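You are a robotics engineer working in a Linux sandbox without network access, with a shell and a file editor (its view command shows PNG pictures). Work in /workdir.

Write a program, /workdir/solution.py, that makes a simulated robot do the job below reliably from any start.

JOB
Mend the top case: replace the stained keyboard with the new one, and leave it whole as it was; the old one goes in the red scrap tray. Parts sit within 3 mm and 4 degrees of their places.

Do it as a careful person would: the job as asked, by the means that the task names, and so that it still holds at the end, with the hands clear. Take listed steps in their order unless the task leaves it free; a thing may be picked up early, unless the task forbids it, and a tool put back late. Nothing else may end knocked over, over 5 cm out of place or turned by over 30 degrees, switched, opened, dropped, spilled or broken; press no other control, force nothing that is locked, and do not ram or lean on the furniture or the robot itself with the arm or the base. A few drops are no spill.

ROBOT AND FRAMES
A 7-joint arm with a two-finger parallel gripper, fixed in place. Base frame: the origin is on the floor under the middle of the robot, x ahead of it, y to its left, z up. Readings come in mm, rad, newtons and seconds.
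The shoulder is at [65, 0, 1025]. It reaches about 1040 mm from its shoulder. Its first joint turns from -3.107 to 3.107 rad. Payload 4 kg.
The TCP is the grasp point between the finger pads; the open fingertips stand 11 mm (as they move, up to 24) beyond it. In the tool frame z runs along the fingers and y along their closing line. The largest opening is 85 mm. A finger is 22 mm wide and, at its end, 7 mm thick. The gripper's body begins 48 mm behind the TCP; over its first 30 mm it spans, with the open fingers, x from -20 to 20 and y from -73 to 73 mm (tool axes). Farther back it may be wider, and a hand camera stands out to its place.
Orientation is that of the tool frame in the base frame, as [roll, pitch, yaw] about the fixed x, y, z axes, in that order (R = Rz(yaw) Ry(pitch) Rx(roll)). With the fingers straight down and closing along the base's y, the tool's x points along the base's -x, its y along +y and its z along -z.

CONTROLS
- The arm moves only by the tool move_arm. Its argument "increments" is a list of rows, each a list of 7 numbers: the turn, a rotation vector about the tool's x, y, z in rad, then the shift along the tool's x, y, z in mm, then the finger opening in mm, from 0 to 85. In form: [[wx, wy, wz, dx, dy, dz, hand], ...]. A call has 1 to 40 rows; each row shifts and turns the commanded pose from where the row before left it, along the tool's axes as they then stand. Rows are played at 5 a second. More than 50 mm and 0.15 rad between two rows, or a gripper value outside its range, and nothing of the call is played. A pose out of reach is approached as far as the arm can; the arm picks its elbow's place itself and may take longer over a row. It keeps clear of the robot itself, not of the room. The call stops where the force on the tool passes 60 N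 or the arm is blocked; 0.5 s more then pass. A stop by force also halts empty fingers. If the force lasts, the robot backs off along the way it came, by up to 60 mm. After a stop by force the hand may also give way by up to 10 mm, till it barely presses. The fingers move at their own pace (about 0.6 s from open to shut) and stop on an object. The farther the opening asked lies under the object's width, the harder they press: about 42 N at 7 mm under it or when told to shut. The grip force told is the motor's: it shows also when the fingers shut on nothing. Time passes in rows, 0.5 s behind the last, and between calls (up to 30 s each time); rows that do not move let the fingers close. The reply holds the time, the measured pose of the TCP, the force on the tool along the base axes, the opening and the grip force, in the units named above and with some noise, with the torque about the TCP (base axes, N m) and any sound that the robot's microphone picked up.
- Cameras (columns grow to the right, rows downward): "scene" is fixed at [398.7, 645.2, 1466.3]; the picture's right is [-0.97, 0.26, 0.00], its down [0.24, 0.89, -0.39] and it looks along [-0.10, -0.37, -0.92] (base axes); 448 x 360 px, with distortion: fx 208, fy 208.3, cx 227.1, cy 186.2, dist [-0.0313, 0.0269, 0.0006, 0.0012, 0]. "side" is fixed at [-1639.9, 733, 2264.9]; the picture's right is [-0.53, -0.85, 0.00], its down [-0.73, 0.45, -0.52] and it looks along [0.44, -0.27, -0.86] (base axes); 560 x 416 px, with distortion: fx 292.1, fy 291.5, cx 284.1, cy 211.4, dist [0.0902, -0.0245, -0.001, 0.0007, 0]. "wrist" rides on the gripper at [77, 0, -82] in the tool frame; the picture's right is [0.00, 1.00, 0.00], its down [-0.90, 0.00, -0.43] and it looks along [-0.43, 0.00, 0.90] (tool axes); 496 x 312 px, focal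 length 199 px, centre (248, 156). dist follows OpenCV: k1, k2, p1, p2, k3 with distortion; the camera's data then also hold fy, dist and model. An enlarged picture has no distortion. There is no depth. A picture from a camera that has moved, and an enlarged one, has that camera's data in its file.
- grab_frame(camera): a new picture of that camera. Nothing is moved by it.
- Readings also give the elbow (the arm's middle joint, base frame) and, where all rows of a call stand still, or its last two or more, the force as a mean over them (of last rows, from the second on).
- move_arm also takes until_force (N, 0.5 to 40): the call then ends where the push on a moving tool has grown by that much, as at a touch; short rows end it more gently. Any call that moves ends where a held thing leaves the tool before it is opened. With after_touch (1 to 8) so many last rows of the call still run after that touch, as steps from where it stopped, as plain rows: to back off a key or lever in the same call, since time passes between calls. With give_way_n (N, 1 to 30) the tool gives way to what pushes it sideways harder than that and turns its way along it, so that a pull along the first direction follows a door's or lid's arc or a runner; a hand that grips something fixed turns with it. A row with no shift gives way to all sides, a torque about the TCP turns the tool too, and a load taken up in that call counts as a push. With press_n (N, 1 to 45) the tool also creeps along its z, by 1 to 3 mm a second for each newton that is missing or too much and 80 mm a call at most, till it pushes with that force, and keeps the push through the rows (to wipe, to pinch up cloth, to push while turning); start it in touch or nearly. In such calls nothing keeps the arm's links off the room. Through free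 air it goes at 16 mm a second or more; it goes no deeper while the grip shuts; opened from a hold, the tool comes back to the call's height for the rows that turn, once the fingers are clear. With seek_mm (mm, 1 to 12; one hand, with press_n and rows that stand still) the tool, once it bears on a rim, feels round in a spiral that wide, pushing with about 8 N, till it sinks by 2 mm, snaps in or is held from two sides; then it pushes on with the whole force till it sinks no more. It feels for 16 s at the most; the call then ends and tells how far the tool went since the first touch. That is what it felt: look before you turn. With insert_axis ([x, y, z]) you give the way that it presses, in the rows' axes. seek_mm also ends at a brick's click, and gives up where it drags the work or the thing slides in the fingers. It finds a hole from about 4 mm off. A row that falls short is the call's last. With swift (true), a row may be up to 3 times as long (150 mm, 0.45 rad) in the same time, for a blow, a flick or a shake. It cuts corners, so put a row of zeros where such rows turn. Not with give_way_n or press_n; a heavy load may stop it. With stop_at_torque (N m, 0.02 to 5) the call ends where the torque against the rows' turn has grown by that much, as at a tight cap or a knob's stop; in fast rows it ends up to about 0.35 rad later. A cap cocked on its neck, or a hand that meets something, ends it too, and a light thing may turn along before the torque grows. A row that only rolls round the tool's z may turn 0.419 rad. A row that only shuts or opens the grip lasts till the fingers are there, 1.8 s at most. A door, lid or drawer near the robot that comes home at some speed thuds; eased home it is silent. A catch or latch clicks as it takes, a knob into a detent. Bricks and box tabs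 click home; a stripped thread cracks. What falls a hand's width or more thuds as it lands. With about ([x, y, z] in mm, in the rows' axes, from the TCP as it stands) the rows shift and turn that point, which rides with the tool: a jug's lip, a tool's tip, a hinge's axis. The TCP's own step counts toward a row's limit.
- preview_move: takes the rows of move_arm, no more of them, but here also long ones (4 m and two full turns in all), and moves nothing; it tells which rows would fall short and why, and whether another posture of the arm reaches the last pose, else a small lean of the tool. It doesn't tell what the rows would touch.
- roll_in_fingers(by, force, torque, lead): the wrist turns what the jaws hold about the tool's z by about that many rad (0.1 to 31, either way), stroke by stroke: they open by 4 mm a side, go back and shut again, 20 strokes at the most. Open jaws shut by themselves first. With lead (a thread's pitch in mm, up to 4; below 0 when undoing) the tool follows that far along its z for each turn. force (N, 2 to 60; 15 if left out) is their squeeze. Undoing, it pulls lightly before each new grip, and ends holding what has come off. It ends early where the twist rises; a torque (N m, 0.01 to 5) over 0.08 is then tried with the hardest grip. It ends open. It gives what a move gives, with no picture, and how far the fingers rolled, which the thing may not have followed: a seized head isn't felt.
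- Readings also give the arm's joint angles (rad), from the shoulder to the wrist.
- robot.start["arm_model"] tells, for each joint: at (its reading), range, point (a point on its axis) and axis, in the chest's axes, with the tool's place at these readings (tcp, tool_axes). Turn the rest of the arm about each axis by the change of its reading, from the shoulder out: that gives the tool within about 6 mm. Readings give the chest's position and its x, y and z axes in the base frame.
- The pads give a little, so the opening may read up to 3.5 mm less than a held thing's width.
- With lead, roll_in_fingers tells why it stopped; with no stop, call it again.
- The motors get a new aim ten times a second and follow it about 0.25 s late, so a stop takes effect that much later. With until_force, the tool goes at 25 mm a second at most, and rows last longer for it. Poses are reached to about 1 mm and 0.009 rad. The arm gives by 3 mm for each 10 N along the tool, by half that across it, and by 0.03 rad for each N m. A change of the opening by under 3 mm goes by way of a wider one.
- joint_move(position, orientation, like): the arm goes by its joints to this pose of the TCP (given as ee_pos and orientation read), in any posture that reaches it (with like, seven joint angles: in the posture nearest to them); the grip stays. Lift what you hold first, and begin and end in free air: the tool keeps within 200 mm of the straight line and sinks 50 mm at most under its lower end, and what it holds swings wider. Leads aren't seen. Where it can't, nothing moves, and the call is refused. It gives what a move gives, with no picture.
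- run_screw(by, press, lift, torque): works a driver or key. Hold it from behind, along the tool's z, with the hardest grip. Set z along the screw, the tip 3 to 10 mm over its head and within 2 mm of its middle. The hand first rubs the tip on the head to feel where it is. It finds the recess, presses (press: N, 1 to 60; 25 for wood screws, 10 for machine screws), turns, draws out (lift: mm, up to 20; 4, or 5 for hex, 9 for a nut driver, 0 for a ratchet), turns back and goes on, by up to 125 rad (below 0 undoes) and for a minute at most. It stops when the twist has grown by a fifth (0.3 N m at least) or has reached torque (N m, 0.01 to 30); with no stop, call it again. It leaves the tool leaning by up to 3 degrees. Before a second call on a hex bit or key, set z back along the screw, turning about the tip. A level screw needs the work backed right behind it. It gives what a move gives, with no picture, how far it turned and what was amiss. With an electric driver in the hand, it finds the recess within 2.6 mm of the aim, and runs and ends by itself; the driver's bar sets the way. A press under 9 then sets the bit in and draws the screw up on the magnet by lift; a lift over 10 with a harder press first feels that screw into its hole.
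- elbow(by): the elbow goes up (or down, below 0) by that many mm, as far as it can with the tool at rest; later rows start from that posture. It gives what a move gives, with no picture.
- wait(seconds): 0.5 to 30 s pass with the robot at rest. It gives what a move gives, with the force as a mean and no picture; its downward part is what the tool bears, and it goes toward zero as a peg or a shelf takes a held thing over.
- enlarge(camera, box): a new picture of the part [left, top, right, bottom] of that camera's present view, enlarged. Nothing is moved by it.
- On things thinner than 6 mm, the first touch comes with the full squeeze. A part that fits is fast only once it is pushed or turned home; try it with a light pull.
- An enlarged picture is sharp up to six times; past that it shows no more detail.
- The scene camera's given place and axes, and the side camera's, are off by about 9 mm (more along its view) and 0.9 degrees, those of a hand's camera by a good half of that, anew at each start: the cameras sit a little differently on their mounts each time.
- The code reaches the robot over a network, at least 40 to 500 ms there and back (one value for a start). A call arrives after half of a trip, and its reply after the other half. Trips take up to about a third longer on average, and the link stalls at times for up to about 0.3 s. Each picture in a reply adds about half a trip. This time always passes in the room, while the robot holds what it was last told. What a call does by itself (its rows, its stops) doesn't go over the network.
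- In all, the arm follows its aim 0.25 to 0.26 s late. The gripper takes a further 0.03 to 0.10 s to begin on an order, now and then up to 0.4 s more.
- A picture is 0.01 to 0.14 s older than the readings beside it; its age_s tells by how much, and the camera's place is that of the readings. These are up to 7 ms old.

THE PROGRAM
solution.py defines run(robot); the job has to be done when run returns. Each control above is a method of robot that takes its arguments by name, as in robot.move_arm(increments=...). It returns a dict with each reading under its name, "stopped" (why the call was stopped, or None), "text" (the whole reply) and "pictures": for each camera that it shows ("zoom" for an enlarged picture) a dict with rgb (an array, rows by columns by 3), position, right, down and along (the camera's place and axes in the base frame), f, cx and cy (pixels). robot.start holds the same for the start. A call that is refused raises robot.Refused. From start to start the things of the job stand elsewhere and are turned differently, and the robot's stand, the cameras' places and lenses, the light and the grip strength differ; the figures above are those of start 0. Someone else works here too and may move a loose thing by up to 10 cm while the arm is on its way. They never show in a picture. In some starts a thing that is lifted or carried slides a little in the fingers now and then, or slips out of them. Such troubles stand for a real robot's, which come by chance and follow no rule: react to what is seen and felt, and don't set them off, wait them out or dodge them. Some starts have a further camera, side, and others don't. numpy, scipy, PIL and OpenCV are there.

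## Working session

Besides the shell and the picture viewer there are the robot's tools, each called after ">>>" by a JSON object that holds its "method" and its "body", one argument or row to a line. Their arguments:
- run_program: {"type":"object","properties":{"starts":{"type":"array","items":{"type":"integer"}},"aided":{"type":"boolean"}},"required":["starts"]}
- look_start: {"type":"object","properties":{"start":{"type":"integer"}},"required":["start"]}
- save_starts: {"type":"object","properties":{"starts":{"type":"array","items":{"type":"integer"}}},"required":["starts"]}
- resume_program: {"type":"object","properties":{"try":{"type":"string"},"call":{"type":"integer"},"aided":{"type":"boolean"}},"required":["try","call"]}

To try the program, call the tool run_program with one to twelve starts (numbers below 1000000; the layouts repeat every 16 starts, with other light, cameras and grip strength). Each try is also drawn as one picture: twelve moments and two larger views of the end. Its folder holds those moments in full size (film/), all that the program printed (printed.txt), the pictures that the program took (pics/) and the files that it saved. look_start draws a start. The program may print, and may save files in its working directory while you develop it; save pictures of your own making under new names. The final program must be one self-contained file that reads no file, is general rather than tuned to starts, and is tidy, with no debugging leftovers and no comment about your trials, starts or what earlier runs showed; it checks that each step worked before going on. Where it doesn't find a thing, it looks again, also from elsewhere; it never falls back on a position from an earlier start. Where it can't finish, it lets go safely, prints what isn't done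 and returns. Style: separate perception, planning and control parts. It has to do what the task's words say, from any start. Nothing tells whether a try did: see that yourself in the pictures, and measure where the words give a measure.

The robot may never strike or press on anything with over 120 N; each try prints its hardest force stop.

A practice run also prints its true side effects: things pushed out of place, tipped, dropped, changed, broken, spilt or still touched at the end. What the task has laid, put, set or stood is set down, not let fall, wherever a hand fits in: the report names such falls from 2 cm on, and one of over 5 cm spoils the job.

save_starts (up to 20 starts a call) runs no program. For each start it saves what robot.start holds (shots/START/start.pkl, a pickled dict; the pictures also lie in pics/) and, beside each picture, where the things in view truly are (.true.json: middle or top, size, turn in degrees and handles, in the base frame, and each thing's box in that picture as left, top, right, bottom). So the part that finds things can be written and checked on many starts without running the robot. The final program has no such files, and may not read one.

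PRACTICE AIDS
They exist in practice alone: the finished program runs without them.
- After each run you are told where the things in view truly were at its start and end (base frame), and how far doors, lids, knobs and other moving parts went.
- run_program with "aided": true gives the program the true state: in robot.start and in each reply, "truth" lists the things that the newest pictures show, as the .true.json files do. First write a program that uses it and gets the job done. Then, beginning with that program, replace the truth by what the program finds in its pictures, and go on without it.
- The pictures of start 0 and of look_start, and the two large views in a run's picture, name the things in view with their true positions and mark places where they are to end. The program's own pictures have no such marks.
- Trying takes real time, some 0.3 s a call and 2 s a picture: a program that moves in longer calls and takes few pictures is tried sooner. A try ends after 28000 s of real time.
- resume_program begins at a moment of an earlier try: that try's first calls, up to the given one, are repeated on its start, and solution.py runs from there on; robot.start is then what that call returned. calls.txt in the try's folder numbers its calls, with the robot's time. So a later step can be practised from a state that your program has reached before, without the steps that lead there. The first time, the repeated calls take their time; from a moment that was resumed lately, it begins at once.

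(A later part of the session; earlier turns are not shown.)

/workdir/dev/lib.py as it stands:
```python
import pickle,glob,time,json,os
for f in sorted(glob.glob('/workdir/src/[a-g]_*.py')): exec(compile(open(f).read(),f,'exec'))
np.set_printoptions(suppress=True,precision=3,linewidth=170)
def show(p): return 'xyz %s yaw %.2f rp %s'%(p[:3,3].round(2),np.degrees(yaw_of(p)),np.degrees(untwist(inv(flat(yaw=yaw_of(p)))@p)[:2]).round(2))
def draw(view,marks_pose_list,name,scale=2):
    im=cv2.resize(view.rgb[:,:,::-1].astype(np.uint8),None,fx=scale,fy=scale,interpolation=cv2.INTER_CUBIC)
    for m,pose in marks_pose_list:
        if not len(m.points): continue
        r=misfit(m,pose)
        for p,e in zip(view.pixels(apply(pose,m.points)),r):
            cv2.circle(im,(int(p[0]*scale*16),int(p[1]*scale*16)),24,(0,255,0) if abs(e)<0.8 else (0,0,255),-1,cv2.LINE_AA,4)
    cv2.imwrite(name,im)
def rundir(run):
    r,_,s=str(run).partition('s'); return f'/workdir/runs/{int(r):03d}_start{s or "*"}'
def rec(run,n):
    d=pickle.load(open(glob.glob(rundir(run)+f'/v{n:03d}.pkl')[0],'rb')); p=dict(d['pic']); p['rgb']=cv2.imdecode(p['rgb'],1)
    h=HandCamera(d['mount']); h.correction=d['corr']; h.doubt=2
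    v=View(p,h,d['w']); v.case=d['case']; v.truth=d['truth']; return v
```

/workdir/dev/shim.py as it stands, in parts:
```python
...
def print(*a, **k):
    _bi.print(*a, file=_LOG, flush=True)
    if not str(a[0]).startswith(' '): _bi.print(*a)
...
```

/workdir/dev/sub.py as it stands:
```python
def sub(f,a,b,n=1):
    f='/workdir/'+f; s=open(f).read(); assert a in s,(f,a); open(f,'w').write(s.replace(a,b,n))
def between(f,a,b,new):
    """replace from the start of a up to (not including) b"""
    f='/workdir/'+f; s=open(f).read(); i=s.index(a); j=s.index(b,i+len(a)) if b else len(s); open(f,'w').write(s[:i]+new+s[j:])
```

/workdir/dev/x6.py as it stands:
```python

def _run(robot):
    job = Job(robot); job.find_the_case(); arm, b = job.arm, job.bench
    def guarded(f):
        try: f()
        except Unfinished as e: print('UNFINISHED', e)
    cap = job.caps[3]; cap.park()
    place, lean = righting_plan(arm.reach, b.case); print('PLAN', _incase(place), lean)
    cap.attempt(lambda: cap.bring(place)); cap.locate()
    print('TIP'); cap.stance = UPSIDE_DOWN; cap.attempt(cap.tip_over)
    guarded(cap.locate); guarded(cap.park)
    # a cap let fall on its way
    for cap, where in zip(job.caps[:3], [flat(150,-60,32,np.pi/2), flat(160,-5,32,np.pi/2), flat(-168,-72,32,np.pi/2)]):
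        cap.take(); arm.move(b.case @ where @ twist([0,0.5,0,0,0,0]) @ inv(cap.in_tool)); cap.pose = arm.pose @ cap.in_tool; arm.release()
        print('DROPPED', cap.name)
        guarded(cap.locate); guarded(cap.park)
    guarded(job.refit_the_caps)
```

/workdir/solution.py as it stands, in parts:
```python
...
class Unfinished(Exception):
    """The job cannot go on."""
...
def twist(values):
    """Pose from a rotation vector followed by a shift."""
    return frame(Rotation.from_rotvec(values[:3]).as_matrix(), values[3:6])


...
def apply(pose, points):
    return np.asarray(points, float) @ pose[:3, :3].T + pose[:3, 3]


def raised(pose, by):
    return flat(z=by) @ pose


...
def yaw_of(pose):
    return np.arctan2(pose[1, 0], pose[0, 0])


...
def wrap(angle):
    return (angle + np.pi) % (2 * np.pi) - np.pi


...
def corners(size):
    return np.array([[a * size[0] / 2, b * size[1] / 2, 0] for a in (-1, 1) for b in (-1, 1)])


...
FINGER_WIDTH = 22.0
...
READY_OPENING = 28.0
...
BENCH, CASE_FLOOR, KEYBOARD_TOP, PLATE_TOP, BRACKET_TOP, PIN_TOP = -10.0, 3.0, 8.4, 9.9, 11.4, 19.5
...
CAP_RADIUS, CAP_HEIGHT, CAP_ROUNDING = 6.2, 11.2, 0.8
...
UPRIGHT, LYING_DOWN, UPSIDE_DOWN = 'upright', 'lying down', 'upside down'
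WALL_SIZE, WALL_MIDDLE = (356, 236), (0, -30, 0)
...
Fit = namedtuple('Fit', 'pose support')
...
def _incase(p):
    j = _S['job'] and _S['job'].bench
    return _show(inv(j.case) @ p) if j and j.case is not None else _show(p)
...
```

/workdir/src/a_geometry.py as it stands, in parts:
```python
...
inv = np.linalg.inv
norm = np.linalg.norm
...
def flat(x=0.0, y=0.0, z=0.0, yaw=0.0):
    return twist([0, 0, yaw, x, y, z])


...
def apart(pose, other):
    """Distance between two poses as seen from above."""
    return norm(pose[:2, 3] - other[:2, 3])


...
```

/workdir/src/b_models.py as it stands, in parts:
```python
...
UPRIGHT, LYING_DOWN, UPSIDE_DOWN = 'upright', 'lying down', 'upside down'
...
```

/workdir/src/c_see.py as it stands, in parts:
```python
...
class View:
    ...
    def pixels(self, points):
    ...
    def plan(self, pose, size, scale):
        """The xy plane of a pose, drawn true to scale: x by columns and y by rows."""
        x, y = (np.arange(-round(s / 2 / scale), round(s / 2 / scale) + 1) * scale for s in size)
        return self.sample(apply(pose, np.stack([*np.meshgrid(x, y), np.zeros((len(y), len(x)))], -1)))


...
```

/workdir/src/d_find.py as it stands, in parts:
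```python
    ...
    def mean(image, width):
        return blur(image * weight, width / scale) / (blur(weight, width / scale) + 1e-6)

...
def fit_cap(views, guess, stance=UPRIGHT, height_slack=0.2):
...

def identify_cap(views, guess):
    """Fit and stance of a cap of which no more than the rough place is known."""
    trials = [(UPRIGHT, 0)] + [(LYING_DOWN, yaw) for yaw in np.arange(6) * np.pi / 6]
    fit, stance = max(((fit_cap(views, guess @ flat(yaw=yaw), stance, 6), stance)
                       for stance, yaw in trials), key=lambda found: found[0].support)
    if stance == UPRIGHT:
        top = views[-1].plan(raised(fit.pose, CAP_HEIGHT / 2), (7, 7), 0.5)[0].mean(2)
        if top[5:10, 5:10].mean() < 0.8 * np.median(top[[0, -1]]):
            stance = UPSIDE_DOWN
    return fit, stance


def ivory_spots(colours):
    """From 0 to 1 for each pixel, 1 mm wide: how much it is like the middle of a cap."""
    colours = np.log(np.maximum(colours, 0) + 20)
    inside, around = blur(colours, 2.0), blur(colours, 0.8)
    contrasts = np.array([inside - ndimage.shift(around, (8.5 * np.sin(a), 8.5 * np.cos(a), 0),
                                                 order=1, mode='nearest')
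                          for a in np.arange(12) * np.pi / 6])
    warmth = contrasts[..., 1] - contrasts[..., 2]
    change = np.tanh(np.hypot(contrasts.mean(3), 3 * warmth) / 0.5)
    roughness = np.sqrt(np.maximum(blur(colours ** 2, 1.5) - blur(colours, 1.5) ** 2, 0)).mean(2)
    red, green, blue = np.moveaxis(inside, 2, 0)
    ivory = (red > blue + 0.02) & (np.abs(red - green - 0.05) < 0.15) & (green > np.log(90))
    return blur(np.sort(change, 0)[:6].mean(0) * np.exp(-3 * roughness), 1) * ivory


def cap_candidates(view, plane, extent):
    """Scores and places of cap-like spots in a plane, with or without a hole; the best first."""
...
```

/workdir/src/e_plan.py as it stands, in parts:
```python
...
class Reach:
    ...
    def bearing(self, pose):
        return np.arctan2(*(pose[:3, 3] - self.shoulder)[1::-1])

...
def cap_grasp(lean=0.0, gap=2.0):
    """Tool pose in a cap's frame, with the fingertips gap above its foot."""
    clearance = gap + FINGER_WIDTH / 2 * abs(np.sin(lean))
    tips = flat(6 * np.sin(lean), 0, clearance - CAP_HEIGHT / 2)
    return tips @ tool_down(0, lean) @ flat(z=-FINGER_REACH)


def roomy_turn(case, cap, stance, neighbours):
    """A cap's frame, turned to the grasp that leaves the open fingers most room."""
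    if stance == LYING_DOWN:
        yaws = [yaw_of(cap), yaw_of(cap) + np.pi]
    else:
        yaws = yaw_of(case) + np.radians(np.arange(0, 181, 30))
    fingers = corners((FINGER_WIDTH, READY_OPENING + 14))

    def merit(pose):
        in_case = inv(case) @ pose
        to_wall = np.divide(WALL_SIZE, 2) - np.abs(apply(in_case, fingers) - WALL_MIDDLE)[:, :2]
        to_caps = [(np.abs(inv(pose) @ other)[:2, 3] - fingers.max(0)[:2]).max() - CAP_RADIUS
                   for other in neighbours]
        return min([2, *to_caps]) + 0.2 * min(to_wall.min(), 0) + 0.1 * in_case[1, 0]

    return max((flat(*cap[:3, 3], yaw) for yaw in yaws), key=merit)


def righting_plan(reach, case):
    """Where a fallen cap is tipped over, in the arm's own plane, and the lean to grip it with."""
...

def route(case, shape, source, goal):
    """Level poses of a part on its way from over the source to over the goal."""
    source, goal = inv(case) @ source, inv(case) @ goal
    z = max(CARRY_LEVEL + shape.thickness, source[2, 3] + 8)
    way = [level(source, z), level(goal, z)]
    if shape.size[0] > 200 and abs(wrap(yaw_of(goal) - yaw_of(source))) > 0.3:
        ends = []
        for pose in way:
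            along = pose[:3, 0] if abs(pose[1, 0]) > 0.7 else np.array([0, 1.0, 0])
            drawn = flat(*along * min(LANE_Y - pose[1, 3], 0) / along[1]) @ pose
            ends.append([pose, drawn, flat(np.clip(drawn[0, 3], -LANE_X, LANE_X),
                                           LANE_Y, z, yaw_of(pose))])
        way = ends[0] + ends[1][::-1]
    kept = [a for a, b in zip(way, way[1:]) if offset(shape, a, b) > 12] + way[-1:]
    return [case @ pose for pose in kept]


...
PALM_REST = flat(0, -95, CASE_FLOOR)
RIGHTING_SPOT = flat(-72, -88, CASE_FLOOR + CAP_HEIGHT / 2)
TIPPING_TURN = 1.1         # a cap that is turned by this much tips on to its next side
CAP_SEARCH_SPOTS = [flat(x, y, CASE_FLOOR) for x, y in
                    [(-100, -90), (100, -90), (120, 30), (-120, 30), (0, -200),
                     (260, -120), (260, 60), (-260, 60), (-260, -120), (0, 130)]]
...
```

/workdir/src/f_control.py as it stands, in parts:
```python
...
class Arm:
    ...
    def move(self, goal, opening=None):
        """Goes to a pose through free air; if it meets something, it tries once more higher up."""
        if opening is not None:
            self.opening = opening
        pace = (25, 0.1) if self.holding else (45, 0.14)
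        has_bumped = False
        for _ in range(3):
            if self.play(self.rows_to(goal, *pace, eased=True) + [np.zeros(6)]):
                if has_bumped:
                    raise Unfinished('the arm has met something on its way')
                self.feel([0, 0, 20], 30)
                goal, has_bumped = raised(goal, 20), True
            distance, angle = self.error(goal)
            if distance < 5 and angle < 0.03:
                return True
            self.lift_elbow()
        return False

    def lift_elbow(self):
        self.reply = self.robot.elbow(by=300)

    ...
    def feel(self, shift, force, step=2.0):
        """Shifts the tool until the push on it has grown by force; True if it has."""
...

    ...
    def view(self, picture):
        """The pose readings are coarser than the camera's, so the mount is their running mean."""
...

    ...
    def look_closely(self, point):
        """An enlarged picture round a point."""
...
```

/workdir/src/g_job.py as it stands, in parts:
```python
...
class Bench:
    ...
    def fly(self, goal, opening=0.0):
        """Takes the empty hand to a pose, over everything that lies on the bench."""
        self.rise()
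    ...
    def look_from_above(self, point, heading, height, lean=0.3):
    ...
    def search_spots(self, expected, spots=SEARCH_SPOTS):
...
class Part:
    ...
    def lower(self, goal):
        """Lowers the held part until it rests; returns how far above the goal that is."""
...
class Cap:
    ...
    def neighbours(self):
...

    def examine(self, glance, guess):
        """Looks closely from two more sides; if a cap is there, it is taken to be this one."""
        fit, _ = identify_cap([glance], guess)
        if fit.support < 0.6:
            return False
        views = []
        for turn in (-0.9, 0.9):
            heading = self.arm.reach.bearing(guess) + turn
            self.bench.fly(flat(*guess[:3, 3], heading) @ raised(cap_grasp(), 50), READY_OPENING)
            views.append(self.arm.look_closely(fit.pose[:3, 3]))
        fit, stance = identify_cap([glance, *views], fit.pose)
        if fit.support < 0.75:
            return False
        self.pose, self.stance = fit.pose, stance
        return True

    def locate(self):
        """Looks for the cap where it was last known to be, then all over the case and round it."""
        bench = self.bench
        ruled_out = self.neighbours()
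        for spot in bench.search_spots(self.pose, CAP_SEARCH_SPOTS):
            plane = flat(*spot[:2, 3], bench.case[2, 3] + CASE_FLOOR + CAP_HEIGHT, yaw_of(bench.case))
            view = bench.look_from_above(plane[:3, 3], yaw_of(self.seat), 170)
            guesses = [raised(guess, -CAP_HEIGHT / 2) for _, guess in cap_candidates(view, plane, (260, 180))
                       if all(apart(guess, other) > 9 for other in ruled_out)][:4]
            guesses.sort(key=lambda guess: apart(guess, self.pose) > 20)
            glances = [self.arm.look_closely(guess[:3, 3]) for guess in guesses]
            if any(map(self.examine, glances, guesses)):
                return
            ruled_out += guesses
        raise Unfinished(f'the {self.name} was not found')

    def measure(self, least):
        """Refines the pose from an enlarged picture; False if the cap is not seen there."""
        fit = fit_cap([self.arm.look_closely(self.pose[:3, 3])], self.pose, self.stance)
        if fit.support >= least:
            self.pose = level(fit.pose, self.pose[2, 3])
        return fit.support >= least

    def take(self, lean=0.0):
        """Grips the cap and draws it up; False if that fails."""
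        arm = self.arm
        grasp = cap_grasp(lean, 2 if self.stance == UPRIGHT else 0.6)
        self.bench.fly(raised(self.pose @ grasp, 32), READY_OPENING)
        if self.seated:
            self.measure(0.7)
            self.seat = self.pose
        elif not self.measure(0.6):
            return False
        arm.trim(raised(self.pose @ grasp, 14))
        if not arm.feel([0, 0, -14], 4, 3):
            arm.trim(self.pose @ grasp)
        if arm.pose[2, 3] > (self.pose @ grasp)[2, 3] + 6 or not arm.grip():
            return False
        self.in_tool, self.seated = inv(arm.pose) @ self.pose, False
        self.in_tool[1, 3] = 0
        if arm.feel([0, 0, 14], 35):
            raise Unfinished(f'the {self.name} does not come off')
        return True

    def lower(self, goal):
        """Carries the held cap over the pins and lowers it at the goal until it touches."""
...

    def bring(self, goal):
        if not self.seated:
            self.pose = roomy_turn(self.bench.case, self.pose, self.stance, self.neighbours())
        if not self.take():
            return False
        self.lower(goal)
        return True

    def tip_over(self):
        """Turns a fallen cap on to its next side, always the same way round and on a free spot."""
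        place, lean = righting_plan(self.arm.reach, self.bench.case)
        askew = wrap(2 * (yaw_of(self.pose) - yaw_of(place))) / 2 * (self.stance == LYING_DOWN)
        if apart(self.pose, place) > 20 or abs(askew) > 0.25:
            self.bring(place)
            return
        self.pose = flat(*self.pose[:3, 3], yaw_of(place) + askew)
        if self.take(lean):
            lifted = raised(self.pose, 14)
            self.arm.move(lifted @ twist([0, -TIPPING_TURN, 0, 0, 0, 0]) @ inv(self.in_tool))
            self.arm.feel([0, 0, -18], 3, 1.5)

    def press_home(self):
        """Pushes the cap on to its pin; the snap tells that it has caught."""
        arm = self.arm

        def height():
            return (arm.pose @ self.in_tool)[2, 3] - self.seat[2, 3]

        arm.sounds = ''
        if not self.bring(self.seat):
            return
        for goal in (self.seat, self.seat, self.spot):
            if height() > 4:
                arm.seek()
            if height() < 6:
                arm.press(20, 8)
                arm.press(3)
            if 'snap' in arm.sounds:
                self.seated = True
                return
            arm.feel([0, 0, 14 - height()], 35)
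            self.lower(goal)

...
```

View /tmp/m.png

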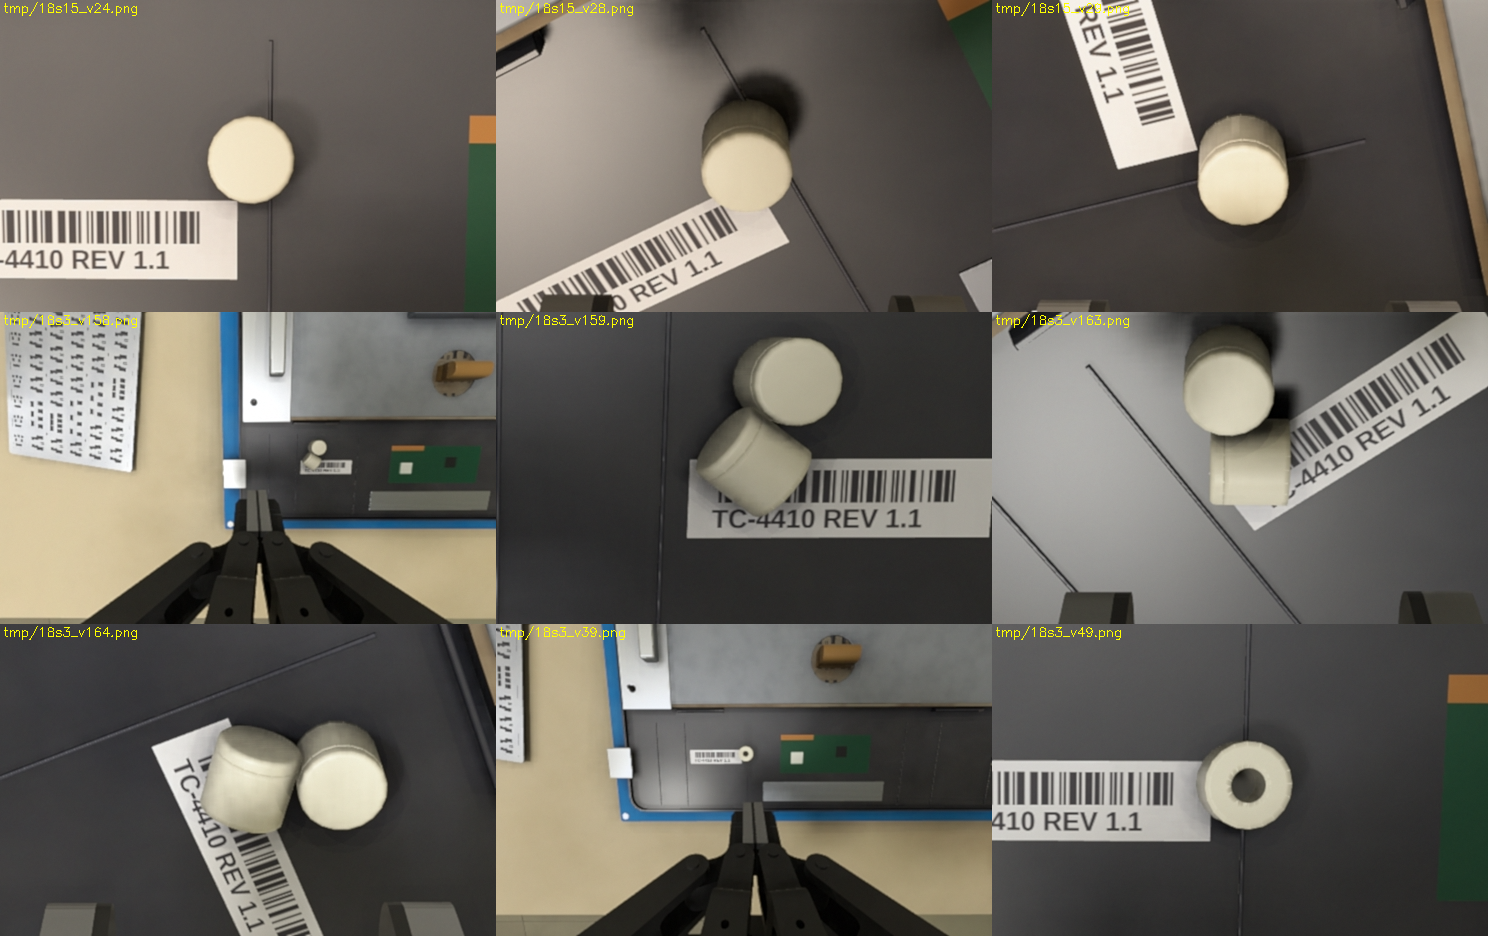

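```bash
cd /workdir && cat > dev/t_cap5.py <<'E'
exec(open('/workdir/dev/lib.py').read())
import re
def hue(view,pose):
    c,sh=view.plan(pose,(6,6),0.75); c=np.log(np.maximum(c,0)+10).reshape(-1,3)
    h=np.stack([c[:,0]-c[:,1],c[:,1]-c[:,2]],1)
    return np.median(h,0)
vs=[rec('18s15',n) for n in (24,28,29)]; g=vs[0].case@flat(-73.1,-87.8,8.6)
for v in vs:
    f=fit_cap([v],g); print('%.2f'%f.support,show(inv(v.case)@f.pose))
vs=[rec('18s3',n) for n in (159,163,164)]; g=vs[0].case@flat(-113.7,-93.6,9.2,np.radians(143))
for v in vs:
    f=fit_cap([v],g,LYING_DOWN); print('%.2f'%f.support,show(inv(v.case)@f.pose))
for run in ('18s15','18s3'):
    print(run, 'ref', [hue(rec(run,n),rec(run,n).case@flat(*p)).round(2) for n,p in ((20,(-164,-44,17.5)),(21,(-108,-82,8.6)))])
    T=[];D=[]
    for l in open(glob.glob(rundir(run))[0]+'/log.txt'):
        m=re.match(r'\s+v(\d+) identify ([\d.]+) (\D+?) \[(.*?)\] y(\S+).*?(?:xy \[(.*?)\].*)?$',l)
        if not m: continue
        n=int(m[1]); p=np.array(m[4].split(),float); true=m[6] and norm(np.array(m[6].split(),float))<2.5
        # the last view that holds the point near its middle
        for k in range(n,n-12,-1):
            v=rec(run,k); P=v.case@flat(*p)
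            if v.focal[0]>600 and norm(v.pixels(P[:3,3])-[248,156])<70: break
        else: continue
        (T if true else D).append((float(m[2]),*hue(v,P).round(2),*p[:2].round(),k))
    T=np.array(T); print('true',T[:,:3].min(0),T[:,:3].max(0))
    for d in sorted(D,reverse=True)[:28]: print('   ',np.array(d))
E
python3 dev/t_cap5.py
```

```text
1.00 xyz [-73.21 -87.82   8.59] yaw -0.00 rp [0. 0.]
0.95 xyz [-73.11 -87.63   8.61] yaw -0.00 rp [0. 0.]
1.00 xyz [-72.69 -88.06   8.63] yaw -0.00 rp [0. 0.]
0.81 xyz [-113.14  -93.67    9.23] yaw 142.58 rp [0. 0.]
0.62 xyz [-114.23  -94.64    9.19] yaw 143.10 rp [0. 0.]
0.58 xyz [-113.14  -93.8     9.23] yaw 144.35 rp [0. 0.]
18s15 ref [array([0.09, 0.2 ], dtype=float32), array([0.09, 0.22], dtype=float32)]
true [0.67 0.04 0.13] [1.   0.06 0.14]
    [   0.69    0.04    0.11  -25.   -101.     25.  ]
    [  0.69  -1.13  -0.32 175.    87.    66.  ]
    [  0.65   0.31   0.55  -5.   -18.    27.  ]
    [   0.65   -0.98   -0.29 -137.   -155.     61.  ]
    [  0.62   0.32   0.56  12.   -19.    26.  ]
    [  0.62   0.27   0.43 -19.   -17.    54.  ]
    [  0.58   0.17   0.31 203.   -99.    83.  ]
    [  0.58   0.17   0.24  -1.   -35.    67.  ]
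    [  0.58  -0.69  -0.26 -33.    97.    44.  ]
    [  0.58  -0.81  -0.31 148.    94.    91.  ]
    [  0.58  -0.86  -0.31 166.    96.    90.  ]
    [   0.58   -0.96   -0.29 -150.   -156.     60.  ]
    [  0.58  -1.1   -0.31 185.    22.    68.  ]
    [   0.54    0.06    0.08 -169.     55.     80.  ]
    [   0.54   -0.64   -0.27 -184.    -27.     45.  ]
    [   0.54   -0.84   -0.28 -163.     99.     78.  ]
    [  0.54  -0.91  -0.31 186.    -4.    69.  ]
    [  0.51   0.31   0.56  11.   -20.    33.  ]
    [  0.5    0.27   0.42 -10.   -15.    39.  ]
    [   0.5     0.18    0.32  202.   -108.     86.  ]
    [  0.5    0.17   0.27   8.   -31.    37.  ]
    [  0.5    0.15   0.31 202.    94.    89.  ]
    [  0.5    0.14   0.27 114.   107.    75.  ]
    [   0.5     0.13    0.27 -204.    -81.     62.  ]
    [   0.5     0.04    0.1   -20.   -101.     52.  ]
    [   0.5    -0.02    0.06  180.   -152.     55.  ]
    [  0.5   -0.5   -0.24 191.    97.    88.  ]
    [   0.46    0.13    0.26 -203.     30.     81.  ]
18s3 ref [array([0.04, 0.18], dtype=float32), array([0.04, 0.17], dtype=float32)]
true [0.54 0.01 0.09] [1.   0.03 0.14]
    [   0.73    0.      0.09  -28.   -102.    306.  ]
    [   0.73   -0.      0.07  -21.   -102.     40.  ]
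    [  0.71  -0.94  -0.36 185.   -52.   357.  ]
    [  0.69   0.26   0.53  12.   -20.   241.  ]
    [  0.69   0.26   0.5   12.   -20.    41.  ]
    [   0.69   -0.81   -0.32 -183.     91.    183.  ]
    [  0.69  -1.16  -0.37 180.    89.   279.  ]
    [   0.69   -1.17   -0.34  175.   -150.    348.  ]
    [   0.68   -0.99   -0.33 -178.   -157.    315.  ]
    [  0.65   0.26   0.52  12.   -20.   169.  ]
    [  0.65   0.22   0.37 -13.   -19.   347.  ]
    [   0.65    0.02    0.05  -82.   -100.    233.  ]
    [   0.65   -0.77   -0.35 -184.     12.    323.  ]
    [  0.65  -0.97  -0.36 186.   -38.   358.  ]
    [  0.62   0.23   0.44   0.   -32.   320.  ]
    [  0.62   0.22   0.38 -12.   -20.   207.  ]
    [   0.62    0.15    0.24  204.   -109.    219.  ]
    [  0.62   0.08   0.22 115.   110.   342.  ]
    [   0.62    0.07    0.22 -203.     12.    190.  ]
    [   0.62    0.02    0.05  -82.   -100.    162.  ]
    [   0.62    0.02    0.05  -83.   -100.    299.  ]
    [   0.62   -1.15   -0.35 -161.   -158.    248.  ]
    [   0.62   -1.16   -0.35 -163.   -157.    176.  ]
    [  0.58   0.26   0.52  15.   -19.   307.  ]
    [  0.58   0.26   0.5    3.   -10.   308.  ]
    [  0.58   0.22   0.39 -13.   -19.   275.  ]
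    [  0.58   0.19   0.28  -7.   -33.   211.  ]
    [   0.58    0.14    0.22  198.   -155.    286.  ]
```

```bash
cd /workdir && cat > dev/t_cap6.py <<'E'
exec(open('/workdir/dev/lib.py').read())
import re
for run in ('18s15','18s3'):
    L=[m for m in (re.match(r'\s+v(\d+) identify ([\d.]+) (\D+?) \[(.*?)\] y(\S+).*?(?:xy \[(.*?)\].*)?$',l) for l in open(glob.glob(rundir(run))[0]+'/log.txt')) if m]
    out=[]
    for a,m in zip(L,L[1:]):
        n=int(m[1])
        if n!=int(a[1])+2 or n>260: continue
        p=np.array(m[4].split(),float); true=bool(m[6]) and norm(np.array(m[6].split(),float))<2.5
        vs=[rec(run,n-1),rec(run,n)]; P=vs[0].case@flat(*p,np.radians(float(m[5])))
        for k in range(n-2,n-14,-1):
            v=rec(run,k)
            if v.focal[0]>600 and v.opening<5 and norm(v.pixels(P[:3,3])-[248,156])<70: vs.insert(0,v); break
        fs=[fit_cap([v],P,m[3]) for v in vs]
        out.append((np.mean([f.support for f in fs]),true,n,m[3],p.round(1),np.round([f.support for f in fs],2),round(max(apart(f.pose,P) for f in fs),1)))
    for o in sorted(out,key=lambda o:-o[0]):
        if not o[1] or o[0]<0.9: print(run,'%.2f'%o[0],*o[1:])
E
python3 dev/t_cap6.py
```

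```text
18s15 0.54 False 33 lying down [ 11.2 -19.7  13.4] [0.65 0.5  0.46] 3.8
18s15 0.44 False 35 lying down [ -7.3 -19.2  20.7] [0.35 0.54 0.42] 3.7
18s15 0.41 False 64 lying down [-135.3 -156.1    9.7] [0.42 0.27 0.54] 2.5
18s15 0.37 False 31 lying down [ -25.1 -101.4   -1. ] [0.35 0.31 0.46] 0.9
18s15 0.37 False 71 lying down [176.3  86.2  21.2] [0.42 0.19 0.5 ] 0.9
18s15 0.27 False 57 lying down [-19.2 -16.6   6.5] [0.42 0.12 0.27] 2.7
18s3 0.90 True 136 lying down [-68.6 -94.3   9.6] [1.   0.96 0.73] 0.2
18s3 0.86 True 104 lying down [-70.3 -93.6   9.7] [1.   0.92 0.65] 0.2
18s3 0.86 True 62 lying down [-72.4 -99.4   9.5] [0.96 0.85 0.77] 0.2
18s3 0.69 True 164 lying down [-113.6  -93.7   10.7] [0.85 0.54 0.69] 0.5
18s3 0.64 True 236 lying down [-113.7  -93.7   10.6] [0.73 0.54 0.65] 0.3
18s3 0.53 False 211 lying down [ -9.4 -21.1  17. ] [0.65 0.54 0.38] 2.0
18s3 0.51 False 238 lying down [ -81.7 -100.6    1.5] [0.54 0.38 0.62] 0.8
18s3 0.51 False 245 lying down [ 10.8 -20.6  15.2] [0.54 0.42 0.58] 1.8
18s3 0.47 False 47 lying down [ 10.7 -21.4  15.1] [0.62 0.38 0.42] 2.1
18s3 0.46 False 166 lying down [ -81.6 -100.4    2. ] [0.54 0.31 0.54] 0.5
18s3 0.45 False 252 lying down [-160.  -155.9    8.3] [0.31 0.38 0.65] 1.6
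18s3 0.44 False 173 lying down [ 11.5 -21.3  14.5] [0.38 0.5  0.42] 2.4
18s3 0.42 False 180 lying down [-164.2 -155.5   10.8] [0.31 0.27 0.69] 1.2
18s3 0.37 False 187 lying down [-181.4   90.5    7.5] [0.31 0.42 0.38] 1.9
18s3 0.29 False 45 lying down [ -21.  -102.7   -9.6] [0.31 0.15 0.42] 1.9
18s3 0.28 False 223 lying down [ 201.1 -108.5   10.6] [0.35 0.19 0.31] 2.5
18s3 0.28 False 194 lying down [-201.1   13.1    1.2] [0.35 0.23 0.27] 2.9
```

```bash
cd /workdir && python3 - <<'E'
import sys; sys.path.insert(0,'dev')
from sub import *
f='src/d_find.py'
between(f,'def identify_cap(','def ivory_spots(','''def identify_cap(views, guess):
    """Fit and stance of a cap of which no more than the rough place is known."""
    def joint_fit(stance, yaw):
        pose = fit_cap(views, guess @ flat(yaw=yaw), stance, 6).pose
        singles = [fit_cap([view], pose, stance) for view in views]
        return Fit(pose, np.mean([s.support * (apart(s.pose, pose) < 1.3) for s in singles])), stance

    trials = [(UPRIGHT, 0)] + [(LYING_DOWN, yaw) for yaw in np.arange(6) * np.pi / 6]
    fit, stance = max((joint_fit(*trial) for trial in trials), key=lambda found: found[0].support)
    if stance == UPRIGHT:
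        top = views[-1].plan(raised(fit.pose, CAP_HEIGHT / 2), (8, 8), 0.5)[0].mean(2)
        if top[6:11, 6:11].mean() < 0.8 * np.median(top[[0, -1]]):
            stance = UPSIDE_DOWN
    return fit, stance


def could_hold_cap(case, pose):
    """False where a cap would be sunk in the case or the bench, as a flat look-alike seems."""
    place = (inv(case) @ pose)[:3, 3]
    inside = (2 * np.abs(place - WALL_MIDDLE)[:2] < WALL_SIZE).all()
    return place[2] > (CASE_FLOOR if inside else BENCH) + 2


''')
f='src/e_plan.py'
between(f,'def roomy_turn(','def route(','''def roomy_grip(case, cap, stance, neighbours):
    """The turn and shift of the grasp, in a cap's frame, that leaves the open fingers most room."""
    if stance == LYING_DOWN:
        turns = np.arange(4) * np.pi / 2
    else:
        turns = yaw_of(case) - yaw_of(cap) + np.radians(np.arange(0, 181, 30))
    fingers = corners((FINGER_WIDTH, READY_OPENING + 14))

    def merit(grip):
        in_case = inv(case) @ cap @ grip
        to_wall = np.divide(WALL_SIZE, 2) - np.abs(apply(in_case, fingers) - WALL_MIDDLE)[:, :2]
        to_caps = [(np.abs(inv(cap @ grip) @ other)[:2, 3] - fingers.max(0)[:2]).max() - CAP_RADIUS
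                   for other in neighbours]
        return (min([2, *to_caps]) + 0.2 * np.clip(to_wall.min(), -10, 0) + in_case[1, 0]
                - 0.3 * norm(grip[:2, 3]))

    return max((flat(yaw=turn) @ flat(shift) for turn in turns for shift in (0, -6, 6)), key=merit)


def righting_place(reach, case):
    """Where a fallen cap is tipped over. Tipping it sideways keeps the wrist from flipping."""
    spot = case @ RIGHTING_SPOT
    return flat(*spot[:3, 3], reach.bearing(spot) - np.pi / 2)


''')
sub(f,'RIGHTING_SPOT = flat(-72, -88,','RIGHTING_SPOT = flat(-56, -88,')
sub(f,"TIPPING_TURN = 1.1         # a cap that is turned by this much tips on to its next side\n","TIPPING_LEAN, TIPPING_TURN = -0.6, 1.1     # a cap that is turned this far tips on to its next side\n")

f='src/f_control.py'
sub(f,"            self.lift_elbow()\n        return False","        return False")

f='src/g_job.py'
between(f,'    def examine(','    def measure(','''    def examine(self, glance, guess):
        """Looks closely from two more sides; if a stray cap is there, it is taken to be this one."""
        fit, _ = identify_cap([glance], guess)
        if fit.support < 0.55:
            return False
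        views = [glance]
        for turn in (-0.9, 0.9):
            heading = self.arm.reach.bearing(guess) + turn
            self.bench.fly(flat(*guess[:3, 3], heading) @ raised(cap_grasp(), 50), READY_OPENING)
            views.append(self.arm.look_closely(fit.pose[:3, 3]))
        fit, stance = identify_cap(views, fit.pose)
        if (fit.support < 0.58 or not could_hold_cap(self.bench.case, fit.pose)
                or any(apart(fit.pose, other) < 8 for other in self.neighbours())):
            return False
        self.pose, self.stance = fit.pose, stance
        return True

    def locate(self):
        """Looks for the cap where it was last known to be, then all over the case and round it."""
        bench = self.bench
        height = bench.case[2, 3] + CASE_FLOOR + CAP_HEIGHT
        for heading in (yaw_of(self.seat), yaw_of(self.seat) + 0.7):
            ruled_out = self.neighbours()
            for spot in bench.search_spots(self.pose, CAP_SEARCH_SPOTS):
                plane = flat(*spot[:2, 3], height, heading)
                view = bench.look_from_above(plane[:3, 3], heading, 170)
                found = sorted(cap_candidates(view, plane, (180, 260)),
                               key=lambda spot: -spot[0] - 0.25 * (apart(spot[1], self.pose) < 20))
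                guesses = [raised(guess, -CAP_HEIGHT / 2) for _, guess in found
                           if all(apart(guess, other) > 9 for other in ruled_out)][:4]
                glances = [self.arm.look_closely(guess[:3, 3]) for guess in guesses]
                if any(map(self.examine, glances, guesses)):
                    return
                ruled_out += guesses
        raise Unfinished(f'the {self.name} was not found')

''')
between(f,'    def take(','        self.bench.fly(raised(self.pose @ grasp, 32)','''    def take(self, grasp):
        """Grips the cap and draws it up; False if that fails."""
        arm = self.arm
''')
sub(f,'elif not self.measure(0.6):','elif not self.measure(0.45):')
between(f,'    def bring(','    def press_home(','''    def bring(self, goal):
        grip = flat() if self.seated else roomy_grip(self.bench.case, self.pose, self.stance,
                                                     self.neighbours())
        if self.stance != LYING_DOWN:
            self.pose, grip = self.pose @ flat(yaw=yaw_of(grip)), flat(yaw=-yaw_of(grip)) @ grip
        elif abs(wrap(yaw_of(goal @ grip) - self.arm.reach.bearing(goal))) > 2:
            goal = goal @ flat(yaw=np.pi)
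        if not self.take(grip @ cap_grasp(0, 2 if self.stance == UPRIGHT else 0.6)):
            return False
        self.lower(goal)
        return True

    def tip_over(self):
        """Turns a fallen cap on to its next side, always the same way round and on a free spot."""
        place = righting_place(self.arm.reach, self.bench.case)
        askew = wrap(2 * (yaw_of(self.pose) - yaw_of(place))) / 2 * (self.stance == LYING_DOWN)
        if apart(self.pose, place) > 16 or abs(askew) > 0.25:
            self.bring(place)
            return
        self.pose = flat(*self.pose[:3, 3], yaw_of(place) + askew)
        if self.take(cap_grasp(TIPPING_LEAN, 0.6)):
            tipped = raised(self.pose, 14) @ twist([0, -TIPPING_TURN, 0, 0, 0, 0])
            self.arm.move(tipped @ inv(self.in_tool))
            self.arm.feel([0, 0, -18], 3, 1.5)

''')
f='dev/x6.py'
sub(f,"place, lean = righting_plan(arm.reach, b.case); print('PLAN', _incase(place), lean)","place = righting_place(arm.reach, b.case); print('PLAN', _incase(place))")
sub(f,"cap.take();","cap.take(cap_grasp());")
E
./build.sh dev && cat dev/x6.py >> solution.py
```

```text
1613 solution.py
```

>>> {"method": "run_program", "body": {
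  "starts": [3,15],
  "aided": true
}}

```text
start 3: the program ran to its end; ended at 873 s after 446 calls; force stops 0; side effects: none; picture: runs/019_start3/film.png
truly, at the start (base frame, mm): new keyboard middle [581.0, 305.0, 751.0], turned -9.0 degrees; backing plate middle [525.0, -10.0, 764.0], turned -90.0 degrees; steel bracket middle [525.0, 143.0, 765.0], turned -90.0 degrees; retaining cap middle [481.0, 154.0, 767.0], turned -90.0 degrees; retaining cap middle [569.0, 154.0, 767.0], turned -90.0 degrees; retaining cap middle [481.0, -174.0, 766.0], turned -90.0 degrees; retaining cap middle [569.0, -174.0, 766.0], turned -90.0 degrees; stained keyboard middle [525.0, -10.0, 764.0], turned -90.0 degrees; red scrap tray top [457.0, -316.0, 744.0], turned -94.0 degrees; red scrap tray middle [457.0, -316.0, 752.0], turned -94.0 degrees
truly, at the end (base frame, mm): new keyboard middle [581.0, 305.0, 751.0], turned -9.0 degrees; backing plate middle [525.0, -10.0, 764.0], turned -90.0 degrees; steel bracket middle [525.0, 143.0, 765.0], turned -90.0 degrees; retaining cap middle [481.0, -174.0, 766.0], turned 24.0 degrees; retaining cap middle [569.0, -174.0, 766.0], turned -91.0 degrees; stained keyboard middle [525.0, -10.0, 764.0], turned -90.0 degrees; red scrap tray top [457.0, -316.0, 744.0], turned -94.0 degrees; red scrap tray middle [457.0, -316.0, 752.0], turned -94.0 degrees; leaflet middle [793.0, -56.0, 873.0], turned -101.0 degrees
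PLAN [-56.  -88.    8.6] y7.41 rp[0. 0.]
TIP
DROPPED near right cap
DROPPED far right cap
DROPPED far left cap
END clock 873.2 calls 446 views 122 cpu 54 max q [1.24 1.09 1.28 2.48 1.03 1.59 1.93] min elbow 1220.8

start 15: the program ran to its end; ended at 1179 s after 784 calls; force stops 0; side effects: none; picture: runs/019_start15/film.png
truly, at the start (base frame, mm): new keyboard middle [205.0, 802.0, 751.0], turned -135.0 degrees; backing plate middle [378.0, 506.0, 764.0], turned -45.0 degrees; steel bracket middle [270.0, 614.0, 765.0], turned -45.0 degrees; retaining cap middle [293.0, 653.0, 767.0], turned -45.0 degrees; retaining cap middle [463.0, 359.0, 766.0], turned -45.0 degrees; retaining cap middle [525.0, 421.0, 766.0], turned -45.0 degrees; stained keyboard middle [378.0, 506.0, 764.0], turned -45.0 degrees; red scrap tray top [580.0, 216.0, 744.0], turned -65.0 degrees; red scrap tray middle [580.0, 216.0, 752.0], turned -65.0 degrees
truly, at the end (base frame, mm): new keyboard middle [205.0, 802.0, 751.0], turned -135.0 degrees; backing plate middle [378.0, 506.0, 764.0], turned -45.0 degrees; steel bracket middle [270.0, 613.0, 765.0], turned -44.0 degrees; retaining cap middle [231.0, 591.0, 767.0], turned -120.0 degrees; retaining cap middle [275.0, 484.0, 759.0], turned -114.0 degrees; stained keyboard middle [378.0, 506.0, 764.0], turned -45.0 degrees; red scrap tray top [580.0, 216.0, 744.0], turned -65.0 degrees; leaflet middle [554.0, 713.0, 873.0], turned -48.0 degrees; red scrap tray middle [580.0, 216.0, 752.0], turned -65.0 degrees
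PLAN [-56.  -88.    8.6] y21.29 rp[0. 0.]
TIP
DROPPED near right cap
DROPPED far right cap
DROPPED far left cap
UNFINISHED the far left cap could not be stood on its spot
UNFINISHED the far left cap could not be stood on its spot
END clock 1179.3 calls 784 views 293 cpu 150 max q [1.91 1.45 0.96 2.04 0.86 2.07 1.82] min elbow 1074.5
```

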